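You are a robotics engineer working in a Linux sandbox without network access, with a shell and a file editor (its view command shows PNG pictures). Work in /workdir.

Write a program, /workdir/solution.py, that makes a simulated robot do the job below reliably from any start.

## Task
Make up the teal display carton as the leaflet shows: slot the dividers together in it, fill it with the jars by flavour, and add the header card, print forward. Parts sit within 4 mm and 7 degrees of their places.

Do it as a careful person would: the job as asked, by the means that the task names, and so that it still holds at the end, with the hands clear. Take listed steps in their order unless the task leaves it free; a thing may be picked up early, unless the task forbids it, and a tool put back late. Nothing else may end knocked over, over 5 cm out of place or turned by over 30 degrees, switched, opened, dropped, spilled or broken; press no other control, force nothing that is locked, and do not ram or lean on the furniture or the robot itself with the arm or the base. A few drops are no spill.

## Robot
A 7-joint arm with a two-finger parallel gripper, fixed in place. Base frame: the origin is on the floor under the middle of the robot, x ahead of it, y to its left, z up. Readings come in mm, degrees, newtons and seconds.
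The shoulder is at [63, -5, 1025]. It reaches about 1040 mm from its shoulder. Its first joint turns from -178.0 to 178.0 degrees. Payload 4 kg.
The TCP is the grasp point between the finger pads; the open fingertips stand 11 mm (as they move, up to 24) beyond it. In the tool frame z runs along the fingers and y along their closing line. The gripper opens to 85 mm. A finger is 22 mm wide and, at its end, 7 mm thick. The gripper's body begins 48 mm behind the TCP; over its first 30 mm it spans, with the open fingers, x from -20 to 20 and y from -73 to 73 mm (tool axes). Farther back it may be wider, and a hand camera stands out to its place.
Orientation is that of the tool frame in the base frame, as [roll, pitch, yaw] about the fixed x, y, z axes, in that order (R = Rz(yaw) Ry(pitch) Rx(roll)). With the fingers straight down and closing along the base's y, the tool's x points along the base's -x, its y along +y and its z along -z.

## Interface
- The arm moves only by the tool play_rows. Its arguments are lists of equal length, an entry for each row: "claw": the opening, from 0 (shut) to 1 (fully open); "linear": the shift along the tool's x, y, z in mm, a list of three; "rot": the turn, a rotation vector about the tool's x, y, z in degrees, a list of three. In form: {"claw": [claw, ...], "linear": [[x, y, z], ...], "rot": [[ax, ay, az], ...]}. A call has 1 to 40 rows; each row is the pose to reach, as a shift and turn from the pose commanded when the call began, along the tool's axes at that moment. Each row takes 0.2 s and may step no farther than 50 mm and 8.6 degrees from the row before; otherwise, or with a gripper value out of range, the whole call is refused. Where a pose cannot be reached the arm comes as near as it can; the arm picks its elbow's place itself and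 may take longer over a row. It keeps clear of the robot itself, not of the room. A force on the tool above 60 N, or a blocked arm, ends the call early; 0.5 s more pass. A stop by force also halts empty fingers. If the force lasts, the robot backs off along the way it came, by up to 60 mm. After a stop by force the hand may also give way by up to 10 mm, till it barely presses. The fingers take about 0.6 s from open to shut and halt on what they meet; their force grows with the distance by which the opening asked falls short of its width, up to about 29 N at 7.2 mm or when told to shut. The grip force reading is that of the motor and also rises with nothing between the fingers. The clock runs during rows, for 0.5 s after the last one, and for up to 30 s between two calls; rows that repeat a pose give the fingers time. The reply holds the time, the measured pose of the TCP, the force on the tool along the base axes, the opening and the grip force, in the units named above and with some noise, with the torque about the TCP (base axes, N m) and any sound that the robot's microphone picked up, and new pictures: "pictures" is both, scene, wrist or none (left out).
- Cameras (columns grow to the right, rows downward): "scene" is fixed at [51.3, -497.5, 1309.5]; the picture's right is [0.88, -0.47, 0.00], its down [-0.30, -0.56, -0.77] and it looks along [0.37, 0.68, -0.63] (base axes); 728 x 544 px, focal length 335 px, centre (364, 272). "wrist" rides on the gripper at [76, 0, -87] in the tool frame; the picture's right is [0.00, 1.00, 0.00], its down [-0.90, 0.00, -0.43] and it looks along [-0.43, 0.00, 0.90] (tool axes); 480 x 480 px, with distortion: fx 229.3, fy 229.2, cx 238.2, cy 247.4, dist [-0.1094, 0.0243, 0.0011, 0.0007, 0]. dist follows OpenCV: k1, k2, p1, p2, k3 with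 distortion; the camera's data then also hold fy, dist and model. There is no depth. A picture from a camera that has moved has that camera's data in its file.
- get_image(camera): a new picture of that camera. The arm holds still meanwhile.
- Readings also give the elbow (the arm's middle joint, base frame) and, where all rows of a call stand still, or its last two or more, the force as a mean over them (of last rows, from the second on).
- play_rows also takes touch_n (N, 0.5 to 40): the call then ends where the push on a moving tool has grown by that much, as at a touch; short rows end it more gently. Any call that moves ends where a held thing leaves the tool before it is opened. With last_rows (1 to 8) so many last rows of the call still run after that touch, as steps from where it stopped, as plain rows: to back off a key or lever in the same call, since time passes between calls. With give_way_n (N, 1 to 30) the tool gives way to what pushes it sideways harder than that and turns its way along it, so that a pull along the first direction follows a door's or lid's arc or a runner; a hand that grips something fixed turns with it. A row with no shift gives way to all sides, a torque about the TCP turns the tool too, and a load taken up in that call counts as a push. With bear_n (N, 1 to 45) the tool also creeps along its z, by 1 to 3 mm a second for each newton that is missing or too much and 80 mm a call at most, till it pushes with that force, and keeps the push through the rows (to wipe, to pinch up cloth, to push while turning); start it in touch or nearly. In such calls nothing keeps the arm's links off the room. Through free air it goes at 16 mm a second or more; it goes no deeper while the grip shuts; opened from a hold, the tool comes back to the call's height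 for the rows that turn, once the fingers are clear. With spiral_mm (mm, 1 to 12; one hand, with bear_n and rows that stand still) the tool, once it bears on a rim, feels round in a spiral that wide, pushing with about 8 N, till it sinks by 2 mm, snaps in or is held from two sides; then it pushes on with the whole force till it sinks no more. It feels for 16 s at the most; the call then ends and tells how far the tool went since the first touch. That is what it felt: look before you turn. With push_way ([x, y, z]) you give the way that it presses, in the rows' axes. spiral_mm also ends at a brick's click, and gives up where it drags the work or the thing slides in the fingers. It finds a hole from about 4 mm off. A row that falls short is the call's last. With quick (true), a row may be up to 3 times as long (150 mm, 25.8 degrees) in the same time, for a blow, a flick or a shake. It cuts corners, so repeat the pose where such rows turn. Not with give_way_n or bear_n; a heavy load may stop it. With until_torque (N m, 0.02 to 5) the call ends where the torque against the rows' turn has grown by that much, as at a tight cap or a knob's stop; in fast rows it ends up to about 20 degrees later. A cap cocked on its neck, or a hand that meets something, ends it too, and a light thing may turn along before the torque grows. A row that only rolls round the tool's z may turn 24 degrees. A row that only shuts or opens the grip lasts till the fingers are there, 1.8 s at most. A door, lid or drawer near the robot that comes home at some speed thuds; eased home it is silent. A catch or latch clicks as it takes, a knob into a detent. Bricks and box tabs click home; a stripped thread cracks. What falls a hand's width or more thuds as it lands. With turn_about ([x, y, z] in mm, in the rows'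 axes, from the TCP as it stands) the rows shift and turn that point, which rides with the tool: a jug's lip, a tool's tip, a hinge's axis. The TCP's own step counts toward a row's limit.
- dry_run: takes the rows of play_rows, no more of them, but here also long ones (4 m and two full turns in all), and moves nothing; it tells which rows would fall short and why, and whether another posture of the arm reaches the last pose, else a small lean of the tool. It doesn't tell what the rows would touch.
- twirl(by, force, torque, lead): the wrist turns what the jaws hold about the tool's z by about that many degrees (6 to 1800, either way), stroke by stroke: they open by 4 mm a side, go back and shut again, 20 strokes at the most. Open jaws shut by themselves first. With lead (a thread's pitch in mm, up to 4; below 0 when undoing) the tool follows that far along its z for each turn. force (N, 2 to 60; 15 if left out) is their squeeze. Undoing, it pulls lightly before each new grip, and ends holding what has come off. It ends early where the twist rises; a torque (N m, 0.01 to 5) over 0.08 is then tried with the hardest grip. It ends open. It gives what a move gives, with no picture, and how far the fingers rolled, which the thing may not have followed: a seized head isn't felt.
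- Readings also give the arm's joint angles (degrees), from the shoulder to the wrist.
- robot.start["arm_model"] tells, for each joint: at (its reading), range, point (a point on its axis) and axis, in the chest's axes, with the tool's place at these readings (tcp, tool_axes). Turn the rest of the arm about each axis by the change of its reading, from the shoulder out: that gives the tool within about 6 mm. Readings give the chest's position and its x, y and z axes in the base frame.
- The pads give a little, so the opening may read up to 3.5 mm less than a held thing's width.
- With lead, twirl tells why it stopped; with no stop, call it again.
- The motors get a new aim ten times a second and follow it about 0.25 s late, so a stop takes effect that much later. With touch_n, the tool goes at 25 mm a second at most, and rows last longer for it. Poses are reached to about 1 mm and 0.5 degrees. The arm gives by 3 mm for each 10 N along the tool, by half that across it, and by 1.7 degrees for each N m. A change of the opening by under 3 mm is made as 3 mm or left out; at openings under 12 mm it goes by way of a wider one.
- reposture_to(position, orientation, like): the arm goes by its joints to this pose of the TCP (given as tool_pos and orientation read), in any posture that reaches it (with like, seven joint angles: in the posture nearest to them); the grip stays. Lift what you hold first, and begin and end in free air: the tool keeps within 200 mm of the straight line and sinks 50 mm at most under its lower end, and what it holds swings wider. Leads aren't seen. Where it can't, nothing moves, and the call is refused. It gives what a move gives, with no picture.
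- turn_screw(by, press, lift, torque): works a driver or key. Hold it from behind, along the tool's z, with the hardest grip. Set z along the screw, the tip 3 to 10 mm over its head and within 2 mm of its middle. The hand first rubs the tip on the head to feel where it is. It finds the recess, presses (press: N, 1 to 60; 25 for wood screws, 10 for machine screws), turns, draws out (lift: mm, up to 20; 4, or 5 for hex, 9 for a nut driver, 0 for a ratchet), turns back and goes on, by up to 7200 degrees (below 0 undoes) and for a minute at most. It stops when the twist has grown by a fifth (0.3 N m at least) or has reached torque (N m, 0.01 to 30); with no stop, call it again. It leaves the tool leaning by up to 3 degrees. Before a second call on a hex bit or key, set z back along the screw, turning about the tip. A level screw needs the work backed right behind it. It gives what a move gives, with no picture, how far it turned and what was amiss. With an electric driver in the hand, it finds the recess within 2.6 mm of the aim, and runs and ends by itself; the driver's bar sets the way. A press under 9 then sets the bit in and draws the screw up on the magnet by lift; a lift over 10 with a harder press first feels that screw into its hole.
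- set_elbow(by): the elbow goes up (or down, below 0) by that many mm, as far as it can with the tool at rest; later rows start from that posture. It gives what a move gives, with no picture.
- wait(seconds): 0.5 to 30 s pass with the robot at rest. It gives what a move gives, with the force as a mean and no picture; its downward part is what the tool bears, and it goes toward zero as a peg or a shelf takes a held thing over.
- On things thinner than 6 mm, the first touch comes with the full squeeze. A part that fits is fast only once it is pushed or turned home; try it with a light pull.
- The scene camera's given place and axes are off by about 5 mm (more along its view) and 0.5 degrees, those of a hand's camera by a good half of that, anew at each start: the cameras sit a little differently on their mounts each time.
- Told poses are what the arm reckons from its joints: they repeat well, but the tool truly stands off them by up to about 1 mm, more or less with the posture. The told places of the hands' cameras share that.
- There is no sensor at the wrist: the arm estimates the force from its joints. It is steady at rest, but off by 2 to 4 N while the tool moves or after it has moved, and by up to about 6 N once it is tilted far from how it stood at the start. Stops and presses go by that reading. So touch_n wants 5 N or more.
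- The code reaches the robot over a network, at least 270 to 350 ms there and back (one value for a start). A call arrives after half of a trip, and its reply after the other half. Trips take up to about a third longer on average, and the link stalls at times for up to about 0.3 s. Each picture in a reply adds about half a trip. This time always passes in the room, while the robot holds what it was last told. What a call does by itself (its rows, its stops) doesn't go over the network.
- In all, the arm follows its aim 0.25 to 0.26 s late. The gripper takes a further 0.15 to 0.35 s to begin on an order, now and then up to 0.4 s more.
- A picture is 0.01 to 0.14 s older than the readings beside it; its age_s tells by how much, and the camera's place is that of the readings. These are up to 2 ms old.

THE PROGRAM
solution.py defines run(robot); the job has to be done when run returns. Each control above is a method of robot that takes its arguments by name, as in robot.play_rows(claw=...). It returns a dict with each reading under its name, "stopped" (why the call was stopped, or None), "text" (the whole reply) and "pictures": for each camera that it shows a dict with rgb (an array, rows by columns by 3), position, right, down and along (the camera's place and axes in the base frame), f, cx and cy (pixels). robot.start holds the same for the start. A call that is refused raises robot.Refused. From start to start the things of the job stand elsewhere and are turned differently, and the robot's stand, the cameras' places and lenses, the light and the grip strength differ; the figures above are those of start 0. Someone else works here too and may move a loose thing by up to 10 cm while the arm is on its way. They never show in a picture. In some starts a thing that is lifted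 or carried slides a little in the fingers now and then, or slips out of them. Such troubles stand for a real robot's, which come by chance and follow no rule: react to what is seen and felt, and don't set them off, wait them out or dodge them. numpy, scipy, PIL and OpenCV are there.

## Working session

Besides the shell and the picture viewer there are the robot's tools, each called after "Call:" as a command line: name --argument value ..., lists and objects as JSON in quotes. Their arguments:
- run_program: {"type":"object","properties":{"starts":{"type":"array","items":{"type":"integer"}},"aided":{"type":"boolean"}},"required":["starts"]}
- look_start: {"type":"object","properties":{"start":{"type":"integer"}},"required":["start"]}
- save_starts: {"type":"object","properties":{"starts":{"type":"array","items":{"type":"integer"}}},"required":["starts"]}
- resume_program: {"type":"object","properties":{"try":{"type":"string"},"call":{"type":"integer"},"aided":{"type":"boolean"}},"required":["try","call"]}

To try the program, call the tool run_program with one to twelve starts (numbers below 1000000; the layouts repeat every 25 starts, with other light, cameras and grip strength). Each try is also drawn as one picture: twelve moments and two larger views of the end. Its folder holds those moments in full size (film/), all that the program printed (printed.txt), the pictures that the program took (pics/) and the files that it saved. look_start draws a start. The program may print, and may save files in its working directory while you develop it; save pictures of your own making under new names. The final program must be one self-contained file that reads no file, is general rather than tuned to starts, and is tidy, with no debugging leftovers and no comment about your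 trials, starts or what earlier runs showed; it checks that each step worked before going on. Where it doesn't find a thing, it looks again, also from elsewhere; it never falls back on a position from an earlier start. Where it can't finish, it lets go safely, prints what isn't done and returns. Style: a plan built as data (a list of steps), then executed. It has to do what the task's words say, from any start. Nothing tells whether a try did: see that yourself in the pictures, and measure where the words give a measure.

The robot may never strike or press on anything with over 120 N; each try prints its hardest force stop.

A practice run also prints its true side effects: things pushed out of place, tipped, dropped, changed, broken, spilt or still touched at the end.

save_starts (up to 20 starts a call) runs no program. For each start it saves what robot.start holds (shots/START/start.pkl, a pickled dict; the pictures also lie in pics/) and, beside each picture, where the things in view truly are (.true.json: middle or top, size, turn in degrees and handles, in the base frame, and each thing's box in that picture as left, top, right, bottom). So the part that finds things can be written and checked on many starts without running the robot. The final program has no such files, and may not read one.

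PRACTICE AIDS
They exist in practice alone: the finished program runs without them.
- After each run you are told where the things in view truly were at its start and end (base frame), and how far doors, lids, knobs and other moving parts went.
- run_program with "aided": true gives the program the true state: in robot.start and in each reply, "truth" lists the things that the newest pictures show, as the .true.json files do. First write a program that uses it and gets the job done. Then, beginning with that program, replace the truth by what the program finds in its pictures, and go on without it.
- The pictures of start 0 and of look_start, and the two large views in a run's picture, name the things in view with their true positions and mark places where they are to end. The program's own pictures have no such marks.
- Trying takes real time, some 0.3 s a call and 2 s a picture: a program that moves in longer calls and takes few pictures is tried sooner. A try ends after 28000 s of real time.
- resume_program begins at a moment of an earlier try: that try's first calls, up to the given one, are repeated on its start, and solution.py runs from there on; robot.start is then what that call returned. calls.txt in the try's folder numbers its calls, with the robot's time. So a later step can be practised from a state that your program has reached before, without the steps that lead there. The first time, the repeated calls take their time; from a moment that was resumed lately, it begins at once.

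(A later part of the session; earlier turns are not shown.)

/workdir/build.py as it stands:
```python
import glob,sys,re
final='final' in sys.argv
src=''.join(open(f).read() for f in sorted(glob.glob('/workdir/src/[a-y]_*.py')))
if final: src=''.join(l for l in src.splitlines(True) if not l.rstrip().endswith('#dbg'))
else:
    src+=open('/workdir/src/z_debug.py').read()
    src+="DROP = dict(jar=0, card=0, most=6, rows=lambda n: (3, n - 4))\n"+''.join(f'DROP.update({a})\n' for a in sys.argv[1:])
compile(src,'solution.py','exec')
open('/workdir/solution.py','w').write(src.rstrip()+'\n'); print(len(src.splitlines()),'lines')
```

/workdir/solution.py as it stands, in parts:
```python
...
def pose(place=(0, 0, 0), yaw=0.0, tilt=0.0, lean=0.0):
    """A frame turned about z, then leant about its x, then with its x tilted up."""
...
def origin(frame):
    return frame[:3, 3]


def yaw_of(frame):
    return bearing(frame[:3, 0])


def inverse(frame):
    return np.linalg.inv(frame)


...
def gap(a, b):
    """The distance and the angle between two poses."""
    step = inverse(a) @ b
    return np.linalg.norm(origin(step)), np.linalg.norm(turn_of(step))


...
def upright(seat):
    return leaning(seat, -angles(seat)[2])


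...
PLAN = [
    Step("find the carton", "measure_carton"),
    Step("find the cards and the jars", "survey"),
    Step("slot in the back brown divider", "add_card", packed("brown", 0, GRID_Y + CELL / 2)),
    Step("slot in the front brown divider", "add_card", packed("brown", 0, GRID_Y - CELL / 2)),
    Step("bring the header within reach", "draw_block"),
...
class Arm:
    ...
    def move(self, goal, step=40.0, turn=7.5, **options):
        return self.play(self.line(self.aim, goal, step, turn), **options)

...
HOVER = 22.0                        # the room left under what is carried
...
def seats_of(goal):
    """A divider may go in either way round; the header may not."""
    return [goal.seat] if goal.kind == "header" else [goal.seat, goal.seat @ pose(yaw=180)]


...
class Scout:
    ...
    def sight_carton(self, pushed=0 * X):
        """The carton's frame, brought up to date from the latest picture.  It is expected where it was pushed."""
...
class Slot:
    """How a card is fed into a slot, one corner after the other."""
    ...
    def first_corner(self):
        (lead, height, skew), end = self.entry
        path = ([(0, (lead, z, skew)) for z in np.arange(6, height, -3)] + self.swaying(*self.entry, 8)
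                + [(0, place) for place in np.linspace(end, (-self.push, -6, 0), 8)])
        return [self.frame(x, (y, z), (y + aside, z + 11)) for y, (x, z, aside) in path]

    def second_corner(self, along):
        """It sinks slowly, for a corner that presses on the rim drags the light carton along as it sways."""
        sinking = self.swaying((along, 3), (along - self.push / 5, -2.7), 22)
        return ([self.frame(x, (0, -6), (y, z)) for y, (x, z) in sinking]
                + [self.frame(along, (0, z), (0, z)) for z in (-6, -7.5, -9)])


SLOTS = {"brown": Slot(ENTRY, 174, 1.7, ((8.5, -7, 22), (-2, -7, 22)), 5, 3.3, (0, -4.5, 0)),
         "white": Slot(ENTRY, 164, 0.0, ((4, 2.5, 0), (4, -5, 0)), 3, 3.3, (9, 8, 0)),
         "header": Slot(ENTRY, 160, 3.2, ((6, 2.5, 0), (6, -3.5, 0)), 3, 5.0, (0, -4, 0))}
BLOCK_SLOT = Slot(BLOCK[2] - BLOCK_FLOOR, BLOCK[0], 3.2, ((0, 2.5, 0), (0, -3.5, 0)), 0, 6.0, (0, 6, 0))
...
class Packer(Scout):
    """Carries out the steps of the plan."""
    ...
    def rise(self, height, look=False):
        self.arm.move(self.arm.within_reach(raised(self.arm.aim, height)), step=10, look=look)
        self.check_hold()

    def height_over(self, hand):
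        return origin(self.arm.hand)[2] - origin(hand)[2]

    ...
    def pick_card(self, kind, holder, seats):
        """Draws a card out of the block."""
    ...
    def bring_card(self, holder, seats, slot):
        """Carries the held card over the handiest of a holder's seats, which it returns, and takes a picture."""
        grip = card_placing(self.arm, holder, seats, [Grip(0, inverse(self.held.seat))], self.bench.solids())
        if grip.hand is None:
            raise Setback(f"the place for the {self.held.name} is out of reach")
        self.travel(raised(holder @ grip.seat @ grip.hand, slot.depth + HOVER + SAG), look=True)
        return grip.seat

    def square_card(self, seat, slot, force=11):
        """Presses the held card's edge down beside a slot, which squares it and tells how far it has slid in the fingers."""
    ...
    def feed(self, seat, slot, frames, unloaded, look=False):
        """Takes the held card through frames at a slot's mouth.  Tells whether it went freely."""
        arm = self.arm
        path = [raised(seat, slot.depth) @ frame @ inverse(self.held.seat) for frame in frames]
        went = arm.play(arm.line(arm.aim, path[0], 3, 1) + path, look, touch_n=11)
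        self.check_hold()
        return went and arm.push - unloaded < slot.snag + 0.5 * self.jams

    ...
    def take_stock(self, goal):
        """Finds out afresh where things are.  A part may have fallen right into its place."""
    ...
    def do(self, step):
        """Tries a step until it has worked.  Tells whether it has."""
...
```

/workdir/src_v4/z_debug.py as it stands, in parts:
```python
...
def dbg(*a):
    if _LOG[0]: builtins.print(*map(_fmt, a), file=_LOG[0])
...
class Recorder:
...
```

Call:
run_program --starts '[306,308,309,310,311,312,313,315,317,318,320,322]'

```text
start 306: the program ran to its end; ended at 816 s after 192 calls; force stops 0; side effects: none; picture: runs/028_start306/film.png
truly, at the start (base frame, mm): display carton middle [607.0, -184.0, 767.0], turned 56.0 degrees; brown divider strip middle [700.0, 26.0, 771.0], turned -107.0 degrees; white divider strip middle [779.0, 3.0, 771.0], turned -107.0 degrees; brown divider strip middle [740.0, 14.0, 771.0], turned -107.0 degrees; white divider strip middle [818.0, -9.0, 771.0], turned -107.0 degrees; header card middle [856.0, -20.0, 821.0], turned -107.0 degrees; orange trial jar middle [707.0, 184.0, 782.0], turned 41.0 degrees; orange trial jar middle [466.0, -27.0, 782.0], turned -58.0 degrees; orange trial jar middle [422.0, -274.0, 782.0], turned 173.0 degrees; lemon trial jar middle [514.0, 38.0, 782.0], turned -142.0 degrees; lemon trial jar middle [295.0, -220.0, 782.0], turned 66.0 degrees; lemon trial jar middle [504.0, -349.0, 782.0], turned -147.0 degrees; guava trial jar middle [592.0, 104.0, 782.0], turned 103.0 degrees; guava trial jar middle [437.0, -119.0, 782.0], turned -57.0 degrees; guava trial jar middle [336.0, -153.0, 782.0], turned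 -35.0 degrees; drink mix display leaflet middle [859.0, -259.0, 873.0], turned -138.0 degrees
truly, at the end (base frame, mm): display carton middle [614.0, -182.0, 767.0], turned 57.0 degrees; brown divider strip middle [593.0, -169.0, 769.0], turned -123.0 degrees; white divider strip middle [602.0, -208.0, 769.0], turned 147.0 degrees; brown divider strip middle [641.0, -200.0, 769.0], turned -123.0 degrees; white divider strip middle [633.0, -161.0, 769.0], turned 148.0 degrees; header card middle [543.0, -135.0, 819.0], turned 57.0 degrees; orange trial jar middle [539.0, -202.0, 786.0], turned 18.0 degrees; orange trial jar middle [635.0, -264.0, 786.0], turned -143.0 degrees; orange trial jar middle [587.0, -232.0, 786.0], turned 138.0 degrees; lemon trial jar middle [618.0, -185.0, 786.0], turned -80.0 degrees; lemon trial jar middle [665.0, -216.0, 786.0], turned 39.0 degrees; lemon trial jar middle [570.0, -154.0, 786.0], turned -87.0 degrees; guava trial jar middle [603.0, -106.0, 786.0], turned 113.0 degrees; guava trial jar middle [649.0, -137.0, 786.0], turned -94.0 degrees; guava trial jar middle [697.0, -168.0, 786.0], turned -83.0 degrees; drink mix display leaflet middle [859.0, -259.0, 873.0], turned -138.0 degrees
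The display is made up.

start 308: the program ran to its end; ended at 1099 s after 244 calls; force stops 0; side effects: none; picture: runs/028_start308/film.png
truly, at the start (base frame, mm): display carton middle [446.0, 536.0, 767.0], turned -33.0 degrees; brown divider strip middle [204.0, 643.0, 771.0], turned -56.0 degrees; white divider strip middle [272.0, 688.0, 771.0], turned -56.0 degrees; brown divider strip middle [238.0, 665.0, 771.0], turned -56.0 degrees; white divider strip middle [306.0, 711.0, 771.0], turned -56.0 degrees; header card middle [339.0, 732.0, 821.0], turned -56.0 degrees; orange trial jar middle [69.0, 676.0, 782.0], turned -24.0 degrees; orange trial jar middle [290.0, 380.0, 782.0], turned 30.0 degrees; orange trial jar middle [565.0, 356.0, 782.0], turned 45.0 degrees; lemon trial jar middle [222.0, 432.0, 782.0], turned 43.0 degrees; lemon trial jar middle [483.0, 311.0, 782.0], turned 13.0 degrees; lemon trial jar middle [621.0, 444.0, 782.0], turned -5.0 degrees; guava trial jar middle [162.0, 562.0, 782.0], turned 25.0 degrees; guava trial jar middle [385.0, 291.0, 782.0], turned 51.0 degrees; guava trial jar middle [440.0, 210.0, 782.0], turned 157.0 degrees; thread guard middle [-96.0, 803.0, 744.0], turned -135.0 degrees
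truly, at the end (base frame, mm): display carton middle [446.0, 532.0, 767.0], turned -29.0 degrees; brown divider strip middle [458.0, 555.0, 769.0], turned 151.0 degrees; white divider strip middle [419.0, 544.0, 769.0], turned -119.0 degrees; brown divider strip middle [430.0, 505.0, 769.0], turned 151.0 degrees; white divider strip middle [469.0, 515.0, 769.0], turned -119.0 degrees; header card middle [489.0, 608.0, 819.0], turned -29.0 degrees; orange trial jar middle [422.0, 606.0, 786.0], turned -61.0 degrees; orange trial jar middle [366.0, 506.0, 786.0], turned -27.0 degrees; orange trial jar middle [394.0, 558.0, 786.0], turned 60.0 degrees; lemon trial jar middle [416.0, 480.0, 786.0], turned 129.0 degrees; lemon trial jar middle [443.0, 533.0, 786.0], turned 61.0 degrees; lemon trial jar middle [474.0, 580.0, 786.0], turned -37.0 degrees; guava trial jar middle [521.0, 553.0, 786.0], turned -77.0 degrees; guava trial jar middle [494.0, 500.0, 786.0], turned 56.0 degrees; guava trial jar middle [467.0, 452.0, 786.0], turned -66.0 degrees; drink mix display leaflet middle [618.0, 718.0, 873.0], turned -49.0 degrees
Could not slot in the front brown divider: the brown card did not go in
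Could not slot in the front brown divider: the brown card did not go in
Could not slot in the front brown divider: the brown card did not go in
The display is made up.

start 309: the program ran to its end; ended at 829 s after 198 calls; force stops 0; side effects: none; picture: runs/028_start309/film.png
truly, at the start (base frame, mm): display carton middle [614.0, -152.0, 767.0], turned -138.0 degrees; brown divider strip middle [692.0, 67.0, 771.0], turned -119.0 degrees; white divider strip middle [764.0, 28.0, 771.0], turned -119.0 degrees; brown divider strip middle [728.0, 47.0, 771.0], turned -119.0 degrees; white divider strip middle [800.0, 8.0, 771.0], turned -119.0 degrees; header card middle [834.0, -11.0, 821.0], turned -119.0 degrees; orange trial jar middle [692.0, 183.0, 782.0], turned -4.0 degrees; orange trial jar middle [454.0, -30.0, 782.0], turned 35.0 degrees; orange trial jar middle [493.0, -309.0, 782.0], turned 42.0 degrees; lemon trial jar middle [551.0, -5.0, 782.0], turned -29.0 degrees; lemon trial jar middle [391.0, -238.0, 782.0], turned 145.0 degrees; lemon trial jar middle [661.0, -325.0, 782.0], turned -137.0 degrees; guava trial jar middle [586.0, 70.0, 782.0], turned -36.0 degrees; guava trial jar middle [370.0, -123.0, 782.0], turned 20.0 degrees; guava trial jar middle [314.0, -196.0, 782.0], turned 155.0 degrees
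truly, at the end (base frame, mm): display carton middle [628.0, -146.0, 767.0], turned -139.0 degrees; brown divider strip middle [644.0, -164.0, 769.0], turned -139.0 degrees; white divider strip middle [647.0, -124.0, 769.0], turned 131.0 degrees; brown divider strip middle [607.0, -121.0, 769.0], turned -139.0 degrees; white divider strip middle [604.0, -161.0, 769.0], turned 131.0 degrees; header card middle [684.0, -212.0, 819.0], turned -139.0 degrees; orange trial jar middle [706.0, -148.0, 786.0], turned -36.0 degrees; orange trial jar middle [630.0, -61.0, 786.0], turned -36.0 degrees; orange trial jar middle [669.0, -106.0, 786.0], turned 80.0 degrees; lemon trial jar middle [625.0, -143.0, 786.0], turned 7.0 degrees; lemon trial jar middle [589.0, -99.0, 786.0], turned -119.0 degrees; lemon trial jar middle [663.0, -185.0, 786.0], turned -104.0 degrees; guava trial jar middle [619.0, -223.0, 786.0], turned -42.0 degrees; guava trial jar middle [581.0, -180.0, 786.0], turned -44.0 degrees; guava trial jar middle [544.0, -137.0, 786.0], turned 100.0 degrees; drink mix display leaflet middle [863.0, -335.0, 873.0], turned -135.0 degrees
Could not put the guava jar in the back row: the guava jar is not where it was
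The display is made up.

start 310: the program ran to its end; ended at 789 s after 182 calls; force stops 0; side effects: none; picture: runs/028_start310/film.png
truly, at the start (base frame, mm): display carton middle [604.0, -209.0, 767.0], turned 142.0 degrees; brown divider strip middle [764.0, 81.0, 771.0], turned -160.0 degrees; white divider strip middle [791.0, 3.0, 771.0], turned -160.0 degrees; brown divider strip middle [777.0, 42.0, 771.0], turned -160.0 degrees; white divider strip middle [805.0, -35.0, 771.0], turned -160.0 degrees; header card middle [818.0, -72.0, 821.0], turned -160.0 degrees; orange trial jar middle [619.0, 161.0, 782.0], turned -122.0 degrees; orange trial jar middle [483.0, -50.0, 782.0], turned 53.0 degrees; orange trial jar middle [475.0, -348.0, 782.0], turned 113.0 degrees; lemon trial jar middle [517.0, 14.0, 782.0], turned -42.0 degrees; lemon trial jar middle [403.0, -242.0, 782.0], turned 179.0 degrees; lemon trial jar middle [579.0, -393.0, 782.0], turned 137.0 degrees; guava trial jar middle [575.0, 84.0, 782.0], turned -36.0 degrees; guava trial jar middle [409.0, -114.0, 782.0], turned -52.0 degrees; guava trial jar middle [323.0, -130.0, 782.0], turned 139.0 degrees
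truly, at the end (base frame, mm): display carton middle [617.0, -207.0, 767.0], turned 143.0 degrees; brown divider strip middle [602.0, -228.0, 769.0], turned 143.0 degrees; white divider strip middle [642.0, -222.0, 769.0], turned -127.0 degrees; brown divider strip middle [637.0, -182.0, 769.0], turned 143.0 degrees; white divider strip middle [597.0, -188.0, 769.0], turned -127.0 degrees; header card middle [564.0, -277.0, 819.0], turned 143.0 degrees; orange trial jar middle [665.0, -240.0, 786.0], turned -127.0 degrees; orange trial jar middle [700.0, -194.0, 786.0], turned 18.0 degrees; orange trial jar middle [631.0, -284.0, 786.0], turned 124.0 degrees; lemon trial jar middle [619.0, -202.0, 786.0], turned -174.0 degrees; lemon trial jar middle [654.0, -158.0, 786.0], turned 77.0 degrees; lemon trial jar middle [586.0, -250.0, 786.0], turned 155.0 degrees; guava trial jar middle [539.0, -215.0, 786.0], turned -73.0 degrees; guava trial jar middle [574.0, -170.0, 786.0], turned -44.0 degrees; guava trial jar middle [609.0, -124.0, 786.0], turned -3.0 degrees; drink mix display leaflet middle [875.0, -309.0, 873.0], turned -130.0 degrees
The display is made up.

start 311: the program ran to its end; ended at 805 s after 185 calls; force stops 0; side effects: none; picture: runs/028_start311/film.png
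truly, at the start (base frame, mm): display carton middle [609.0, -184.0, 767.0], turned -138.0 degrees; brown divider strip middle [734.0, 3.0, 771.0], turned -144.0 degrees; white divider strip middle [782.0, -64.0, 771.0], turned -144.0 degrees; brown divider strip middle [758.0, -30.0, 771.0], turned -144.0 degrees; white divider strip middle [806.0, -97.0, 771.0], turned -144.0 degrees; header card middle [829.0, -129.0, 821.0], turned -144.0 degrees; orange trial jar middle [759.0, 116.0, 782.0], turned -62.0 degrees; orange trial jar middle [488.0, -42.0, 782.0], turned -50.0 degrees; orange trial jar middle [456.0, -329.0, 782.0], turned -43.0 degrees; lemon trial jar middle [526.0, 37.0, 782.0], turned -32.0 degrees; lemon trial jar middle [394.0, -281.0, 782.0], turned -67.0 degrees; lemon trial jar middle [535.0, -393.0, 782.0], turned 2.0 degrees; guava trial jar middle [637.0, 43.0, 782.0], turned -22.0 degrees; guava trial jar middle [350.0, -96.0, 782.0], turned -156.0 degrees; guava trial jar middle [306.0, -231.0, 782.0], turned 169.0 degrees
truly, at the end (base frame, mm): display carton middle [619.0, -181.0, 767.0], turned -136.0 degrees; brown divider strip middle [636.0, -199.0, 769.0], turned -136.0 degrees; white divider strip middle [637.0, -159.0, 769.0], turned 134.0 degrees; brown divider strip middle [596.0, -158.0, 769.0], turned -136.0 degrees; white divider strip middle [596.0, -198.0, 769.0], turned 134.0 degrees; header card middle [677.0, -244.0, 819.0], turned -136.0 degrees; orange trial jar middle [697.0, -182.0, 786.0], turned -88.0 degrees; orange trial jar middle [617.0, -98.0, 786.0], turned -108.0 degrees; orange trial jar middle [659.0, -141.0, 786.0], turned -49.0 degrees; lemon trial jar middle [617.0, -180.0, 786.0], turned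 7.0 degrees; lemon trial jar middle [577.0, -138.0, 786.0], turned 32.0 degrees; lemon trial jar middle [655.0, -221.0, 786.0], turned 48.0 degrees; guava trial jar middle [615.0, -260.0, 786.0], turned -15.0 degrees; guava trial jar middle [535.0, -179.0, 786.0], turned 133.0 degrees; guava trial jar middle [574.0, -220.0, 786.0], turned 128.0 degrees; drink mix display leaflet middle [857.0, -337.0, 873.0], turned -141.0 degrees
The display is made up.

start 312: the program ran to its end; ended at 917 s after 211 calls; force stops 0; side effects: none; picture: runs/028_start312/film.png
truly, at the start (base frame, mm): display carton middle [607.0, -102.0, 767.0], turned -47.0 degrees; brown divider strip middle [715.0, 89.0, 771.0], turned -109.0 degrees; white divider strip middle [793.0, 63.0, 771.0], turned -109.0 degrees; brown divider strip middle [754.0, 76.0, 771.0], turned -109.0 degrees; white divider strip middle [832.0, 49.0, 771.0], turned -109.0 degrees; header card middle [869.0, 37.0, 821.0], turned -109.0 degrees; orange trial jar middle [695.0, 257.0, 782.0], turned 149.0 degrees; orange trial jar middle [498.0, 6.0, 782.0], turned -50.0 degrees; orange trial jar middle [507.0, -217.0, 782.0], turned 179.0 degrees; lemon trial jar middle [549.0, 65.0, 782.0], turned -52.0 degrees; lemon trial jar middle [416.0, -163.0, 782.0], turned -60.0 degrees; lemon trial jar middle [565.0, -387.0, 782.0], turned 155.0 degrees; guava trial jar middle [592.0, 133.0, 782.0], turned -62.0 degrees; guava trial jar middle [438.0, -58.0, 782.0], turned -83.0 degrees; guava trial jar middle [355.0, -108.0, 782.0], turned 76.0 degrees
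truly, at the end (base frame, mm): display carton middle [626.0, -106.0, 767.0], turned -47.0 degrees; brown divider strip middle [643.0, -89.0, 769.0], turned 133.0 degrees; white divider strip middle [603.0, -88.0, 769.0], turned -137.0 degrees; brown divider strip middle [601.0, -128.0, 769.0], turned 133.0 degrees; white divider strip middle [642.0, -129.0, 769.0], turned -137.0 degrees; header card middle [688.0, -48.0, 819.0], turned -47.0 degrees; orange trial jar middle [625.0, -28.0, 786.0], turned 127.0 degrees; orange trial jar middle [541.0, -105.0, 786.0], turned -89.0 degrees; orange trial jar middle [583.0, -68.0, 786.0], turned -115.0 degrees; lemon trial jar middle [622.0, -109.0, 786.0], turned -105.0 degrees; lemon trial jar middle [581.0, -147.0, 786.0], turned 28.0 degrees; lemon trial jar middle [665.0, -70.0, 786.0], turned -175.0 degrees; guava trial jar middle [703.0, -111.0, 786.0], turned -82.0 degrees; guava trial jar middle [661.0, -150.0, 786.0], turned -145.0 degrees; guava trial jar middle [620.0, -189.0, 786.0], turned -177.0 degrees; drink mix display leaflet middle [849.0, -254.0, 873.0], turned -137.0 degrees
Could not slot in the right white divider: the white card did not go in
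The display is made up.

start 313: the program ran to its end; ended at 857 s after 195 calls; force stops 0; side effects: none; picture: runs/028_start313/film.png
truly, at the start (base frame, mm): display carton middle [673.0, -154.0, 767.0], turned -135.0 degrees; brown divider strip middle [757.0, 122.0, 771.0], turned -159.0 degrees; white divider strip middle [787.0, 46.0, 771.0], turned -159.0 degrees; brown divider strip middle [772.0, 84.0, 771.0], turned -159.0 degrees; white divider strip middle [802.0, 8.0, 771.0], turned -159.0 degrees; header card middle [816.0, -29.0, 821.0], turned -159.0 degrees; orange trial jar middle [748.0, 240.0, 782.0], turned -135.0 degrees; orange trial jar middle [531.0, -25.0, 782.0], turned -56.0 degrees; orange trial jar middle [488.0, -273.0, 782.0], turned 171.0 degrees; lemon trial jar middle [574.0, 41.0, 782.0], turned 24.0 degrees; lemon trial jar middle [409.0, -195.0, 782.0], turned -77.0 degrees; lemon trial jar middle [596.0, -301.0, 782.0], turned -5.0 degrees; guava trial jar middle [626.0, 151.0, 782.0], turned -126.0 degrees; guava trial jar middle [460.0, -134.0, 782.0], turned -43.0 degrees; guava trial jar middle [353.0, -121.0, 782.0], turned -64.0 degrees
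truly, at the end (base frame, mm): display carton middle [683.0, -152.0, 767.0], turned -136.0 degrees; brown divider strip middle [700.0, -169.0, 769.0], turned -136.0 degrees; white divider strip middle [701.0, -129.0, 769.0], turned 134.0 degrees; brown divider strip middle [661.0, -128.0, 769.0], turned -136.0 degrees; white divider strip middle [660.0, -168.0, 769.0], turned 134.0 degrees; header card middle [742.0, -215.0, 819.0], turned -137.0 degrees; orange trial jar middle [760.0, -150.0, 786.0], turned -163.0 degrees; orange trial jar middle [681.0, -68.0, 786.0], turned -105.0 degrees; orange trial jar middle [722.0, -110.0, 786.0], turned 162.0 degrees; lemon trial jar middle [681.0, -149.0, 786.0], turned 43.0 degrees; lemon trial jar middle [640.0, -108.0, 786.0], turned -118.0 degrees; lemon trial jar middle [721.0, -190.0, 786.0], turned 30.0 degrees; guava trial jar middle [679.0, -230.0, 786.0], turned -140.0 degrees; guava trial jar middle [639.0, -189.0, 786.0], turned -84.0 degrees; guava trial jar middle [600.0, -148.0, 786.0], turned 45.0 degrees; drink mix display leaflet middle [812.0, -360.0, 873.0], turned -143.0 degrees
Could not set the header aside to make room for the hand: the header card did not go in
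The display is made up.

start 315: the program ran to its end; ended at 822 s after 188 calls; force stops 0; side effects: none; picture: runs/028_start315/film.png
truly, at the start (base frame, mm): display carton middle [563.0, -170.0, 767.0], turned -124.0 degrees; brown divider strip middle [665.0, 82.0, 771.0], turned -130.0 degrees; white divider strip middle [728.0, 29.0, 771.0], turned -130.0 degrees; brown divider strip middle [696.0, 56.0, 771.0], turned -130.0 degrees; white divider strip middle [759.0, 3.0, 771.0], turned -130.0 degrees; header card middle [789.0, -22.0, 821.0], turned -130.0 degrees; orange trial jar middle [674.0, 201.0, 782.0], turned 178.0 degrees; orange trial jar middle [465.0, -16.0, 782.0], turned -53.0 degrees; orange trial jar middle [424.0, -263.0, 782.0], turned -54.0 degrees; lemon trial jar middle [492.0, 67.0, 782.0], turned -34.0 degrees; lemon trial jar middle [337.0, -179.0, 782.0], turned -163.0 degrees; lemon trial jar middle [514.0, -347.0, 782.0], turned 53.0 degrees; guava trial jar middle [590.0, 132.0, 782.0], turned 179.0 degrees; guava trial jar middle [384.0, -46.0, 782.0], turned -135.0 degrees; guava trial jar middle [301.0, -97.0, 782.0], turned -116.0 degrees; drink mix display leaflet middle [801.0, -296.0, 873.0], turned -130.0 degrees
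truly, at the end (base frame, mm): display carton middle [571.0, -164.0, 767.0], turned -125.0 degrees; brown divider strip middle [591.0, -178.0, 769.0], turned -125.0 degrees; white divider strip middle [583.0, -139.0, 769.0], turned 145.0 degrees; brown divider strip middle [544.0, -146.0, 769.0], turned -125.0 degrees; white divider strip middle [551.0, -185.0, 769.0], turned 145.0 degrees; header card middle [641.0, -214.0, 819.0], turned -125.0 degrees; orange trial jar middle [645.0, -147.0, 786.0], turned 146.0 degrees; orange trial jar middle [552.0, -81.0, 786.0], turned -156.0 degrees; orange trial jar middle [601.0, -115.0, 786.0], turned 24.0 degrees; lemon trial jar middle [569.0, -162.0, 786.0], turned 26.0 degrees; lemon trial jar middle [521.0, -130.0, 786.0], turned 157.0 degrees; lemon trial jar middle [615.0, -195.0, 786.0], turned 111.0 degrees; guava trial jar middle [581.0, -242.0, 786.0], turned -174.0 degrees; guava trial jar middle [536.0, -208.0, 786.0], turned -35.0 degrees; guava trial jar middle [489.0, -177.0, 786.0], turned 4.0 degrees; slotted block middle [730.0, 26.0, 751.0], turned -131.0 degrees
The display is made up.

start 317: the program ran to its end; ended at 896 s after 202 calls; force stops 0; side effects: none; picture: runs/028_start317/film.png
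truly, at the start (base frame, mm): display carton middle [596.0, -23.0, 767.0], turned -124.0 degrees; brown divider strip middle [712.0, 197.0, 771.0], turned -144.0 degrees; white divider strip middle [760.0, 130.0, 771.0], turned -144.0 degrees; brown divider strip middle [736.0, 164.0, 771.0], turned -144.0 degrees; white divider strip middle [784.0, 97.0, 771.0], turned -144.0 degrees; header card middle [807.0, 65.0, 821.0], turned -144.0 degrees; orange trial jar middle [701.0, 339.0, 782.0], turned 130.0 degrees; orange trial jar middle [488.0, 97.0, 782.0], turned -46.0 degrees; orange trial jar middle [467.0, -132.0, 782.0], turned -44.0 degrees; lemon trial jar middle [520.0, 175.0, 782.0], turned 163.0 degrees; lemon trial jar middle [417.0, -78.0, 782.0], turned -65.0 degrees; lemon trial jar middle [488.0, -227.0, 782.0], turned -78.0 degrees; guava trial jar middle [616.0, 205.0, 782.0], turned -54.0 degrees; guava trial jar middle [430.0, 43.0, 782.0], turned -61.0 degrees; guava trial jar middle [314.0, -52.0, 782.0], turned 153.0 degrees
truly, at the end (base frame, mm): display carton middle [609.0, -9.0, 767.0], turned -124.0 degrees; brown divider strip middle [629.0, -23.0, 769.0], turned -124.0 degrees; white divider strip middle [622.0, 17.0, 769.0], turned 146.0 degrees; brown divider strip middle [582.0, 9.0, 769.0], turned -124.0 degrees; white divider strip middle [589.0, -30.0, 769.0], turned 146.0 degrees; header card middle [679.0, -58.0, 819.0], turned -124.0 degrees; orange trial jar middle [684.0, 8.0, 786.0], turned 104.0 degrees; orange trial jar middle [638.0, 40.0, 786.0], turned -4.0 degrees; orange trial jar middle [592.0, 73.0, 786.0], turned 39.0 degrees; lemon trial jar middle [606.0, -6.0, 786.0], turned 114.0 degrees; lemon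 trial jar middle [559.0, 25.0, 786.0], turned -115.0 degrees; lemon trial jar middle [652.0, -39.0, 786.0], turned -70.0 degrees; guava trial jar middle [618.0, -86.0, 786.0], turned -45.0 degrees; guava trial jar middle [573.0, -54.0, 786.0], turned -130.0 degrees; guava trial jar middle [527.0, -22.0, 786.0], turned 174.0 degrees; drink mix display leaflet middle [739.0, -227.0, 873.0], turned -134.0 degrees
Could not slot in the front brown divider: the brown card did not go in
The display is made up.

start 318: the program ran to its end; ended at 1108 s after 242 calls; force stops 0; side effects: none; picture: runs/028_start318/film.png
truly, at the start (base frame, mm): display carton middle [634.0, -240.0, 767.0], turned -147.0 degrees; brown divider strip middle [743.0, 46.0, 771.0], turned -149.0 degrees; white divider strip middle [786.0, -24.0, 771.0], turned -149.0 degrees; brown divider strip middle [765.0, 11.0, 771.0], turned -149.0 degrees; white divider strip middle [807.0, -59.0, 771.0], turned -149.0 degrees; header card middle [828.0, -92.0, 821.0], turned -149.0 degrees; orange trial jar middle [721.0, 159.0, 782.0], turned -55.0 degrees; orange trial jar middle [512.0, -63.0, 782.0], turned -56.0 degrees; orange trial jar middle [461.0, -291.0, 782.0], turned 153.0 degrees; lemon trial jar middle [565.0, -1.0, 782.0], turned -62.0 degrees; lemon trial jar middle [357.0, -261.0, 782.0], turned -43.0 degrees; lemon trial jar middle [492.0, -380.0, 782.0], turned -39.0 degrees; guava trial jar middle [639.0, 46.0, 782.0], turned 28.0 degrees; guava trial jar middle [448.0, -119.0, 782.0], turned 9.0 degrees; guava trial jar middle [414.0, -219.0, 782.0], turned -49.0 degrees; slotted block middle [787.0, -26.0, 751.0], turned -149.0 degrees
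truly, at the end (base frame, mm): display carton middle [663.0, -238.0, 767.0], turned -152.0 degrees; brown divider strip middle [675.0, -259.0, 769.0], turned -152.0 degrees; white divider strip middle [686.0, -221.0, 769.0], turned 118.0 degrees; brown divider strip middle [648.0, -209.0, 769.0], turned -152.0 degrees; white divider strip middle [636.0, -247.0, 769.0], turned 118.0 degrees; header card middle [702.0, -314.0, 819.0], turned -152.0 degrees; orange trial jar middle [738.0, -258.0, 786.0], turned -82.0 degrees; orange trial jar middle [686.0, -158.0, 786.0], turned -120.0 degrees; orange trial jar middle [712.0, -208.0, 786.0], turned -161.0 degrees; lemon trial jar middle [661.0, -235.0, 786.0], turned -49.0 degrees; lemon trial jar middle [635.0, -184.0, 786.0], turned 50.0 degrees; lemon trial jar middle [688.0, -285.0, 786.0], turned -9.0 degrees; guava trial jar middle [638.0, -312.0, 786.0], turned 19.0 degrees; guava trial jar middle [584.0, -211.0, 786.0], turned 72.0 degrees; guava trial jar middle [611.0, -262.0, 786.0], turned -96.0 degrees; drink mix display leaflet middle [895.0, -341.0, 873.0], turned -128.0 degrees
Could not slot in the front brown divider: the brown card did not go in
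Could not slot in the front brown divider: the brown card did not go in
Could not slot in the front brown divider: the brown card did not go in
Could not put the guava jar in the middle row: the guava jar has slipped out of the fingers
The display is made up.

start 320: the program ran to its end; ended at 796 s after 185 calls; force stops 0; side effects: none; picture: runs/028_start320/film.png
truly, at the start (base frame, mm): display carton middle [623.0, -149.0, 767.0], turned -150.0 degrees; brown divider strip middle [757.0, 101.0, 771.0], turned -155.0 degrees; white divider strip middle [792.0, 27.0, 771.0], turned -155.0 degrees; brown divider strip middle [774.0, 64.0, 771.0], turned -155.0 degrees; white divider strip middle [809.0, -10.0, 771.0], turned -155.0 degrees; header card middle [826.0, -46.0, 821.0], turned -155.0 degrees; orange trial jar middle [702.0, 211.0, 782.0], turned -137.0 degrees; orange trial jar middle [518.0, -3.0, 782.0], turned -85.0 degrees; orange trial jar middle [494.0, -261.0, 782.0], turned -21.0 degrees; lemon trial jar middle [585.0, 72.0, 782.0], turned -48.0 degrees; lemon trial jar middle [432.0, -196.0, 782.0], turned -74.0 degrees; lemon trial jar middle [563.0, -321.0, 782.0], turned -77.0 degrees; guava trial jar middle [652.0, 115.0, 782.0], turned -27.0 degrees; guava trial jar middle [451.0, -57.0, 782.0], turned 62.0 degrees; guava trial jar middle [366.0, -137.0, 782.0], turned 86.0 degrees
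truly, at the end (base frame, mm): display carton middle [637.0, -147.0, 767.0], turned -152.0 degrees; brown divider strip middle [648.0, -168.0, 769.0], turned -152.0 degrees; white divider strip middle [660.0, -129.0, 769.0], turned 118.0 degrees; brown divider strip middle [621.0, -117.0, 769.0], turned -152.0 degrees; white divider strip middle [610.0, -156.0, 769.0], turned 118.0 degrees; header card middle [677.0, -223.0, 819.0], turned -152.0 degrees; orange trial jar middle [711.0, -165.0, 786.0], turned -174.0 degrees; orange trial jar middle [658.0, -66.0, 786.0], turned -60.0 degrees; orange trial jar middle [686.0, -116.0, 786.0], turned 15.0 degrees; lemon trial jar middle [635.0, -143.0, 786.0], turned -55.0 degrees; lemon trial jar middle [608.0, -92.0, 786.0], turned -120.0 degrees; lemon trial jar middle [662.0, -193.0, 786.0], turned -57.0 degrees; guava trial jar middle [611.0, -220.0, 786.0], turned -47.0 degrees; guava trial jar middle [585.0, -170.0, 786.0], turned -15.0 degrees; guava trial jar middle [557.0, -120.0, 786.0], turned 9.0 degrees; drink mix display leaflet middle [797.0, -318.0, 873.0], turned -136.0 degrees
The display is made up.

start 322: the program ran to its end; ended at 807 s after 186 calls; force stops 0; side effects: none; picture: runs/028_start322/film.png
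truly, at the start (base frame, mm): display carton middle [585.0, -110.0, 767.0], turned -138.0 degrees; brown divider strip middle [709.0, 85.0, 771.0], turned -145.0 degrees; white divider strip middle [756.0, 18.0, 771.0], turned -145.0 degrees; brown divider strip middle [733.0, 51.0, 771.0], turned -145.0 degrees; white divider strip middle [780.0, -16.0, 771.0], turned -145.0 degrees; header card middle [802.0, -48.0, 821.0], turned -145.0 degrees; orange trial jar middle [667.0, 190.0, 782.0], turned 17.0 degrees; orange trial jar middle [472.0, 30.0, 782.0], turned -150.0 degrees; orange trial jar middle [441.0, -260.0, 782.0], turned 21.0 degrees; lemon trial jar middle [556.0, 71.0, 782.0], turned -43.0 degrees; lemon trial jar middle [381.0, -164.0, 782.0], turned 124.0 degrees; lemon trial jar middle [574.0, -337.0, 782.0], turned -22.0 degrees; guava trial jar middle [587.0, 142.0, 782.0], turned -46.0 degrees; guava trial jar middle [404.0, -30.0, 782.0], turned -83.0 degrees; guava trial jar middle [291.0, -81.0, 782.0], turned 9.0 degrees
truly, at the end (base frame, mm): display carton middle [598.0, -111.0, 767.0], turned -137.0 degrees; brown divider strip middle [615.0, -129.0, 769.0], turned -137.0 degrees; white divider strip middle [616.0, -89.0, 769.0], turned 133.0 degrees; brown divider strip middle [576.0, -87.0, 769.0], turned -137.0 degrees; white divider strip middle [574.0, -128.0, 769.0], turned 133.0 degrees; header card middle [656.0, -175.0, 819.0], turned -137.0 degrees; orange trial jar middle [677.0, -112.0, 786.0], turned -12.0 degrees; orange trial jar middle [599.0, -30.0, 786.0], turned -99.0 degrees; orange trial jar middle [637.0, -71.0, 786.0], turned 92.0 degrees; lemon trial jar middle [596.0, -110.0, 786.0], turned -84.0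 degrees; lemon trial jar middle [555.0, -67.0, 786.0], turned -137.0 degrees; lemon trial jar middle [634.0, -152.0, 786.0], turned 14.0 degrees; guava trial jar middle [593.0, -189.0, 786.0], turned -60.0 degrees; guava trial jar middle [553.0, -148.0, 786.0], turned -155.0 degrees; guava trial jar middle [514.0, -107.0, 786.0], turned -153.0 degrees; drink mix display leaflet middle [856.0, -225.0, 873.0], turned -134.0 degrees
The display is made up.
```

```bash
cd /workdir; cp solution.py dev/solution_ok1.py; cp -r src src_v5; python3 build.py; echo "del PLAN[4:]" >> solution.py
```

```text
1878 lines
```

Call:
run_program --starts '[308,318]' --aided true

```text
start 308: the program ran to its end; ended at 304 s after 62 calls; force stops 0; side effects: none; picture: runs/029_start308/film.png
truly, at the start (base frame, mm): display carton middle [446.0, 536.0, 767.0], turned -33.0 degrees; brown divider strip middle [204.0, 643.0, 771.0], turned -56.0 degrees; white divider strip middle [272.0, 688.0, 771.0], turned -56.0 degrees; brown divider strip middle [238.0, 665.0, 771.0], turned -56.0 degrees; white divider strip middle [306.0, 711.0, 771.0], turned -56.0 degrees; header card middle [339.0, 732.0, 821.0], turned -56.0 degrees; orange trial jar middle [69.0, 676.0, 782.0], turned -24.0 degrees; orange trial jar middle [290.0, 380.0, 782.0], turned 30.0 degrees; orange trial jar middle [565.0, 356.0, 782.0], turned 45.0 degrees; lemon trial jar middle [222.0, 432.0, 782.0], turned 43.0 degrees; lemon trial jar middle [483.0, 311.0, 782.0], turned 13.0 degrees; lemon trial jar middle [621.0, 444.0, 782.0], turned -5.0 degrees; guava trial jar middle [162.0, 562.0, 782.0], turned 25.0 degrees; guava trial jar middle [385.0, 291.0, 782.0], turned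 51.0 degrees; guava trial jar middle [440.0, 210.0, 782.0], turned 157.0 degrees; thread guard middle [-96.0, 803.0, 744.0], turned -135.0 degrees
truly, at the end (base frame, mm): display carton middle [466.0, 525.0, 767.0], turned -33.0 degrees; brown divider strip middle [479.0, 546.0, 769.0], turned 147.0 degrees; white divider strip middle [273.0, 689.0, 771.0], turned -56.0 degrees; brown divider strip middle [447.0, 498.0, 769.0], turned 147.0 degrees; white divider strip middle [307.0, 711.0, 771.0], turned -56.0 degrees; header card middle [338.0, 732.0, 821.0], turned -56.0 degrees; orange trial jar middle [69.0, 676.0, 782.0], turned -24.0 degrees; orange trial jar middle [290.0, 380.0, 782.0], turned 30.0 degrees; orange trial jar middle [565.0, 356.0, 782.0], turned 45.0 degrees; lemon trial jar middle [222.0, 432.0, 782.0], turned 43.0 degrees; lemon trial jar middle [483.0, 311.0, 782.0], turned 13.0 degrees; lemon trial jar middle [621.0, 444.0, 782.0], turned -5.0 degrees; guava trial jar middle [162.0, 562.0, 782.0], turned 25.0 degrees; guava trial jar middle [385.0, 291.0, 782.0], turned 51.0 degrees; guava trial jar middle [440.0, 210.0, 782.0], turned 157.0 degrees; drink mix display leaflet middle [618.0, 718.0, 873.0], turned -49.0 degrees
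Could not slot in the back brown divider: the brown card did not go in
The display is made up.

start 318: the program ran to its end; ended at 249 s after 52 calls; force stops 0; side effects: none; picture: runs/029_start318/film.png
truly, at the start (base frame, mm): display carton middle [634.0, -240.0, 767.0], turned -147.0 degrees; brown divider strip middle [743.0, 46.0, 771.0], turned -149.0 degrees; white divider strip middle [786.0, -24.0, 771.0], turned -149.0 degrees; brown divider strip middle [765.0, 11.0, 771.0], turned -149.0 degrees; white divider strip middle [807.0, -59.0, 771.0], turned -149.0 degrees; header card middle [828.0, -92.0, 821.0], turned -149.0 degrees; orange trial jar middle [721.0, 159.0, 782.0], turned -55.0 degrees; orange trial jar middle [512.0, -63.0, 782.0], turned -56.0 degrees; orange trial jar middle [461.0, -291.0, 782.0], turned 153.0 degrees; lemon trial jar middle [565.0, -1.0, 782.0], turned -62.0 degrees; lemon trial jar middle [357.0, -261.0, 782.0], turned -43.0 degrees; lemon trial jar middle [492.0, -380.0, 782.0], turned -39.0 degrees; guava trial jar middle [639.0, 46.0, 782.0], turned 28.0 degrees; guava trial jar middle [448.0, -119.0, 782.0], turned 9.0 degrees; guava trial jar middle [414.0, -219.0, 782.0], turned -49.0 degrees; slotted block middle [787.0, -26.0, 751.0], turned -149.0 degrees
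truly, at the end (base frame, mm): display carton middle [645.0, -236.0, 767.0], turned -148.0 degrees; brown divider strip middle [657.0, -258.0, 769.0], turned -148.0 degrees; white divider strip middle [786.0, -25.0, 771.0], turned -148.0 degrees; brown divider strip middle [627.0, -209.0, 769.0], turned -148.0 degrees; white divider strip middle [808.0, -59.0, 771.0], turned -148.0 degrees; header card middle [828.0, -91.0, 821.0], turned -148.0 degrees; orange trial jar middle [721.0, 159.0, 782.0], turned -55.0 degrees; orange trial jar middle [512.0, -63.0, 782.0], turned -56.0 degrees; orange trial jar middle [461.0, -291.0, 782.0], turned 153.0 degrees; lemon trial jar middle [565.0, -1.0, 782.0], turned -62.0 degrees; lemon trial jar middle [357.0, -261.0, 782.0], turned -43.0 degrees; lemon trial jar middle [492.0, -380.0, 782.0], turned -39.0 degrees; guava trial jar middle [639.0, 46.0, 782.0], turned 28.0 degrees; guava trial jar middle [448.0, -119.0, 782.0], turned 9.0 degrees; guava trial jar middle [414.0, -219.0, 782.0], turned -49.0 degrees; drink mix display leaflet middle [895.0, -341.0, 873.0], turned -128.0 degrees
The display is made up.
```

```bash
cd /workdir; for s in 308 318; do echo; grep -E "^(sight_carton|fed|along|slot_in|squared|fit_card|=====|PRINT)" runs/029_start$s/log.txt | cut -c1-110 | sed -n '/front brown/,$p' | head -50; done
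```

```text
===== slot in the front brown divider
sight_carton <462.3 527.9 739.0|-33.5 -0.0 0.0> moved <1.5 0.5 0.0|-0.4 -0.0 0.0> 0.89
squared -0.01
fit_card -0.10 -0.28 [15] [32]
sight_carton <461.9 527.7 739.0|-33.4 -0.0 0.0> moved <-0.3 -0.4 0.0|0.1 -0.0 0.0> 0.95
fed -1.00
sight_carton <464.9 525.3 739.0|-33.1 -0.0 0.0> moved <0.4 -0.4 0.0|0.3 -0.0 0.0> 0.92
along -0.98
fed 0.00
slot_in short brown 0.30
fit_card 0.05 -0.39 [60] [62]
PRINT The display is made up.

===== slot in the front brown divider
sight_carton <642.6 -237.5 738.8|-147.5 -0.0 0.0> moved <-1.6 1.1 0.0|-0.1 -0.0 0.0> 0.93
squared 6.70
fit_card -0.04 0.03 [28] [34]
sight_carton <642.6 -237.7 738.8|-147.5 -0.0 0.0> moved <0.0 0.2 0.0|-0.0 -0.0 0.0> 0.85
fed -1.00
sight_carton <645.7 -235.4 738.8|-147.9 -0.0 0.0> moved <-0.3 -0.3 0.0|-0.5 -0.0 0.0> 0.76
along -0.89
fed -0.10
slot_in short brown 0.10
fit_card 0.62 0.04 [56] [56]
PRINT The display is made up.
```

```bash
cd /workdir; head -c 600 runs/028_start308/calls.txt; echo; sed -n '36,100p' runs/028_start308/calls.txt | cut -c1-120 | head -70; ls runs/028_start308/pics | head -8; grep -E "^(sight_carton|fed|along|slot_in|squared|fit_card|=====|PRINT)" runs/029_start308/log.txt | cut -c1-110 | sed -n '/back brown/,/front brown/p' | head -50
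```

```text
1 0.2 s get_image
2 0.7 s get_image
3 5.1 s reposture_to
4 7.8 s play_rows
5 12.2 s play_rows
6 14.8 s play_rows
7 18.4 s play_rows
8 22.1 s play_rows
9 24.7 s play_rows
10 29.5 s play_rows
11 33.2 s play_rows
12 36.4 s play_rows
13 43.7 s play_rows
14 49.0 s play_rows
15 53.3 s play_rows
16 55.0 s play_rows
17 57.0 s play_rows
18 64.3 s play_rows
19 70.3 s play_rows
20 72.0 s play_rows
21 81.4 s play_rows
22 90.3 s play_rows
23 93.0 s play_rows
24 102.2 s play_rows
25 111.1 s play_rows
26 120.0 s play_rows
27 128.8 s play_rows
28 133.9 s play_rows
29 137.2 s play_rows
30 139.3 s play_rows
31 
36 159.2 s play_rows
37 166.5 s play_rows
38 172.8 s play_rows
39 174.2 s play_rows
40 183.5 s play_rows
41 192.3 s play_rows
42 195.0 s play_rows
43 197.0 s play_rows
44 198.3 s play_rows
45 205.5 s play_rows
46 211.4 s play_rows
47 213.1 s play_rows
48 220.8 s play_rows
49 226.8 s play_rows
50 228.5 s play_rows
51 237.7 s play_rows
52 246.6 s play_rows
53 249.3 s play_rows
54 258.5 s play_rows
55 267.4 s play_rows
56 276.2 s play_rows
57 285.1 s play_rows
58 290.3 s play_rows
59 292.0 s play_rows
60 293.5 s play_rows
61 300.6 s play_rows
62 306.4 s play_rows
63 308.1 s play_rows
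64 315.5 s play_rows
65 321.9 s play_rows
66 323.4 s play_rows
67 332.6 s play_rows
68 341.5 s play_rows
69 344.1 s play_rows
70 353.4 s play_rows
71 362.2 s play_rows
72 371.1 s play_rows
73 379.9 s play_rows
74 385.0 s play_rows
75 386.6 s play_rows
76 388.1 s play_rows
77 395.2 s play_rows
78 401.2 s play_rows
79 402.9 s play_rows
80 410.4 s play_rows
81 416.6 s play_rows
82 418.2 s play_rows
83 427.5 s play_rows
84 436.4 s play_rows
85 439.0 s play_rows
86 448.3 s play_rows
87 457.1 s play_rows
88 466.0 s play_rows
89 474.9 s play_rows
90 480.1 s play_rows
91 483.4 s play_rows
92 485.5 s play_rows
93 488.6 s play_rows
94 492.2 s play_rows
95 497.3 s play_rows
96 501.2 s play_rows
97 502.9 s play_rows
98 504.7 s play_rows
99 509.6 s play_rows
100 516.0 s play_rows
000_scene.json
000_scene.png
000_wrist.json
000_wrist.png
001_wrist.json
001_wrist.png
002_scene.json
002_scene.png
===== slot in the back brown divider
sight_carton <445.5 536.3 739.0|-32.9 -0.0 0.0> moved <-0.6 -0.1 0.0|-0.0 -0.0 0.0> 0.86
squared -0.80
fit_card -0.14 -0.18 [18] [32]
sight_carton <445.3 536.3 739.0|-32.8 -0.0 0.0> moved <-0.1 -0.2 0.0|0.0 -0.0 0.0> 0.89
fed -0.30
sight_carton <454.8 532.3 739.0|-32.8 -0.0 0.0> moved <6.6 1.8 0.0|0.0 -0.0 0.0> 0.82
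along 5.19
slot_in short brown 49.80
PRINT Could not slot in the back brown divider: the brown card did not go in
squared 0.50
fit_card 0.03 0.03 [28] [32]
sight_carton <454.8 532.3 739.0|-32.8 -0.0 0.0> moved <-0.0 0.0 0.0|0.0 -0.0 0.0> 0.85
squared -0.00
fit_card -0.39 -0.35 [17] [32]
sight_carton <454.5 532.3 739.0|-32.9 -0.0 0.0> moved <-0.2 -0.1 0.0|-0.0 -0.0 0.0> 0.89
fed -1.70
sight_carton <460.7 528.3 739.0|-33.1 -0.0 0.0> moved <1.4 0.0 0.0|-0.3 -0.0 0.0> 0.88
along -0.07
fed -1.00
slot_in short brown 0.10
fit_card 0.26 -0.16 [62] [64]
===== slot in the front brown divider
```

```bash
cd /workdir/dev; python3 -c "import mujoco" 2>&1 | tail -1; cat > exp8.py <<'EOF'

@dataclass
class Slot2(Slot):
    swings: int = 8
    def swaying(self, a, b, swings): return Slot.swaying(self, a, b, self.swings if swings == 8 else swings)

def E(a, b, s): return ((a, -7, s), (b, -7, s))
VARS = {'now': dict(), 'slow': dict(entry=E(6.5, 1.5, 22), swings=13), 'slow24': dict(entry=E(6.5, 1.5, 22), swings=13, sway=2.4),
        'skew40': dict(entry=E(5, -1, 40), swings=9, sway=2.0)}

def true_along(r, seat):
    t = r['truth']; t = t.get('things', []) if isinstance(t, dict) else t
    c = [x['centre'] for x in t if x['name'] == 'display carton']; b = [x['centre'] for x in t if 'brown' in x['name'] and x['centre'][2] > 790]
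    return (np.subtract(b[0], c[0]) @ seat[:3, 0]) if c and b else 9.0

def run(robot):
    robot = Recorder(robot); rng = robot.rng
    robot.save = lambda *a: None
    p = Packer(robot); arm, bench = p.arm, p.bench
    p.do(PLAN[0]); p.do(PLAN[1])
    for k in range(3):
        try:
            p.pick_card('brown', bench.carton, seats_of(PLAN[2].part)); break
        except Setback: p.take_stock(None)
    bad = False; home = bench.carton
    for k, (err, row, name) in enumerate(itertools.product((0, 0.9, -0.9, 0.45, -0.45), (2, 3), VARS)):
        goal = PLAN[row].part
        slot = replace(Slot2(**vars(SLOTS['brown'])), **VARS[name])
        try:
            if bad:
                seat = p.bring_card(bench.block, [upright(p.taken.seat)], BLOCK_SLOT); p.square_card(bench.block @ seat, BLOCK_SLOT, force=17)
            bad = True
            local = p.bring_card(bench.carton, seats_of(goal), slot); locate = lambda *a: p.sight_carton(*a) @ local
            unloaded = arm.push
            p.square_card(locate(), slot); seat = locate() @ pose(Y * err + X * rng.uniform(-0.6, 0.6))
            ok = p.feed(seat, slot, slot.first_corner(), unloaded, look=True); f1 = arm.push - unloaded
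            ta = true_along(arm.reply, seat)
            old = seat; seat = locate(-3.5 * seat[:3, 0])
            walk = inverse(old) @ seat @ pose(Y * err)
            along = origin(inverse(seat) @ arm.aim @ p.held.seat)[0]
            res = 'JAM1' if not ok else 'POP' if ta > 3.6 else 'HALF' if ta > 1 else 'ok'
            dbg('TRIAL', name, res, f'{err}/{row}', origin(walk)[0], origin(walk)[1], yaw_of(walk), f1, along, ta)
            if res == 'ok' and gap(home, bench.carton)[0] > 20 and along < 2:
                if p.feed(seat, slot, SLOTS['brown'].second_corner(min(along, -1)), unloaded):
                    arm.move(home @ inverse(bench.carton) @ pose(8 * seat[:3, 0]) @ arm.aim, step=3, turn=0.7); bench.carton = home @ inverse(bench.carton) @ pose(8 * seat[:3, 0]) @ bench.carton
                    dbg('TRIAL second ok - 0')
                else:
                    dbg('TRIAL second JAM2 - 0'); res = 'JAM2'
            p.rise(slot.depth + HOVER - p.height_over(seat @ inverse(p.held.seat)))
            bad = 'JAM' in res
        except Setback as e:
            dbg('TRIAL', name, 'ERR', e)
            if not p.held or 'reach' in str(e): return
            if not isinstance(e, Jam): p.take_stock(None)
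EOF
cd ..; python3 build.py; cat dev/exp8.py >> solution.py
```

```text
1878 lines
```

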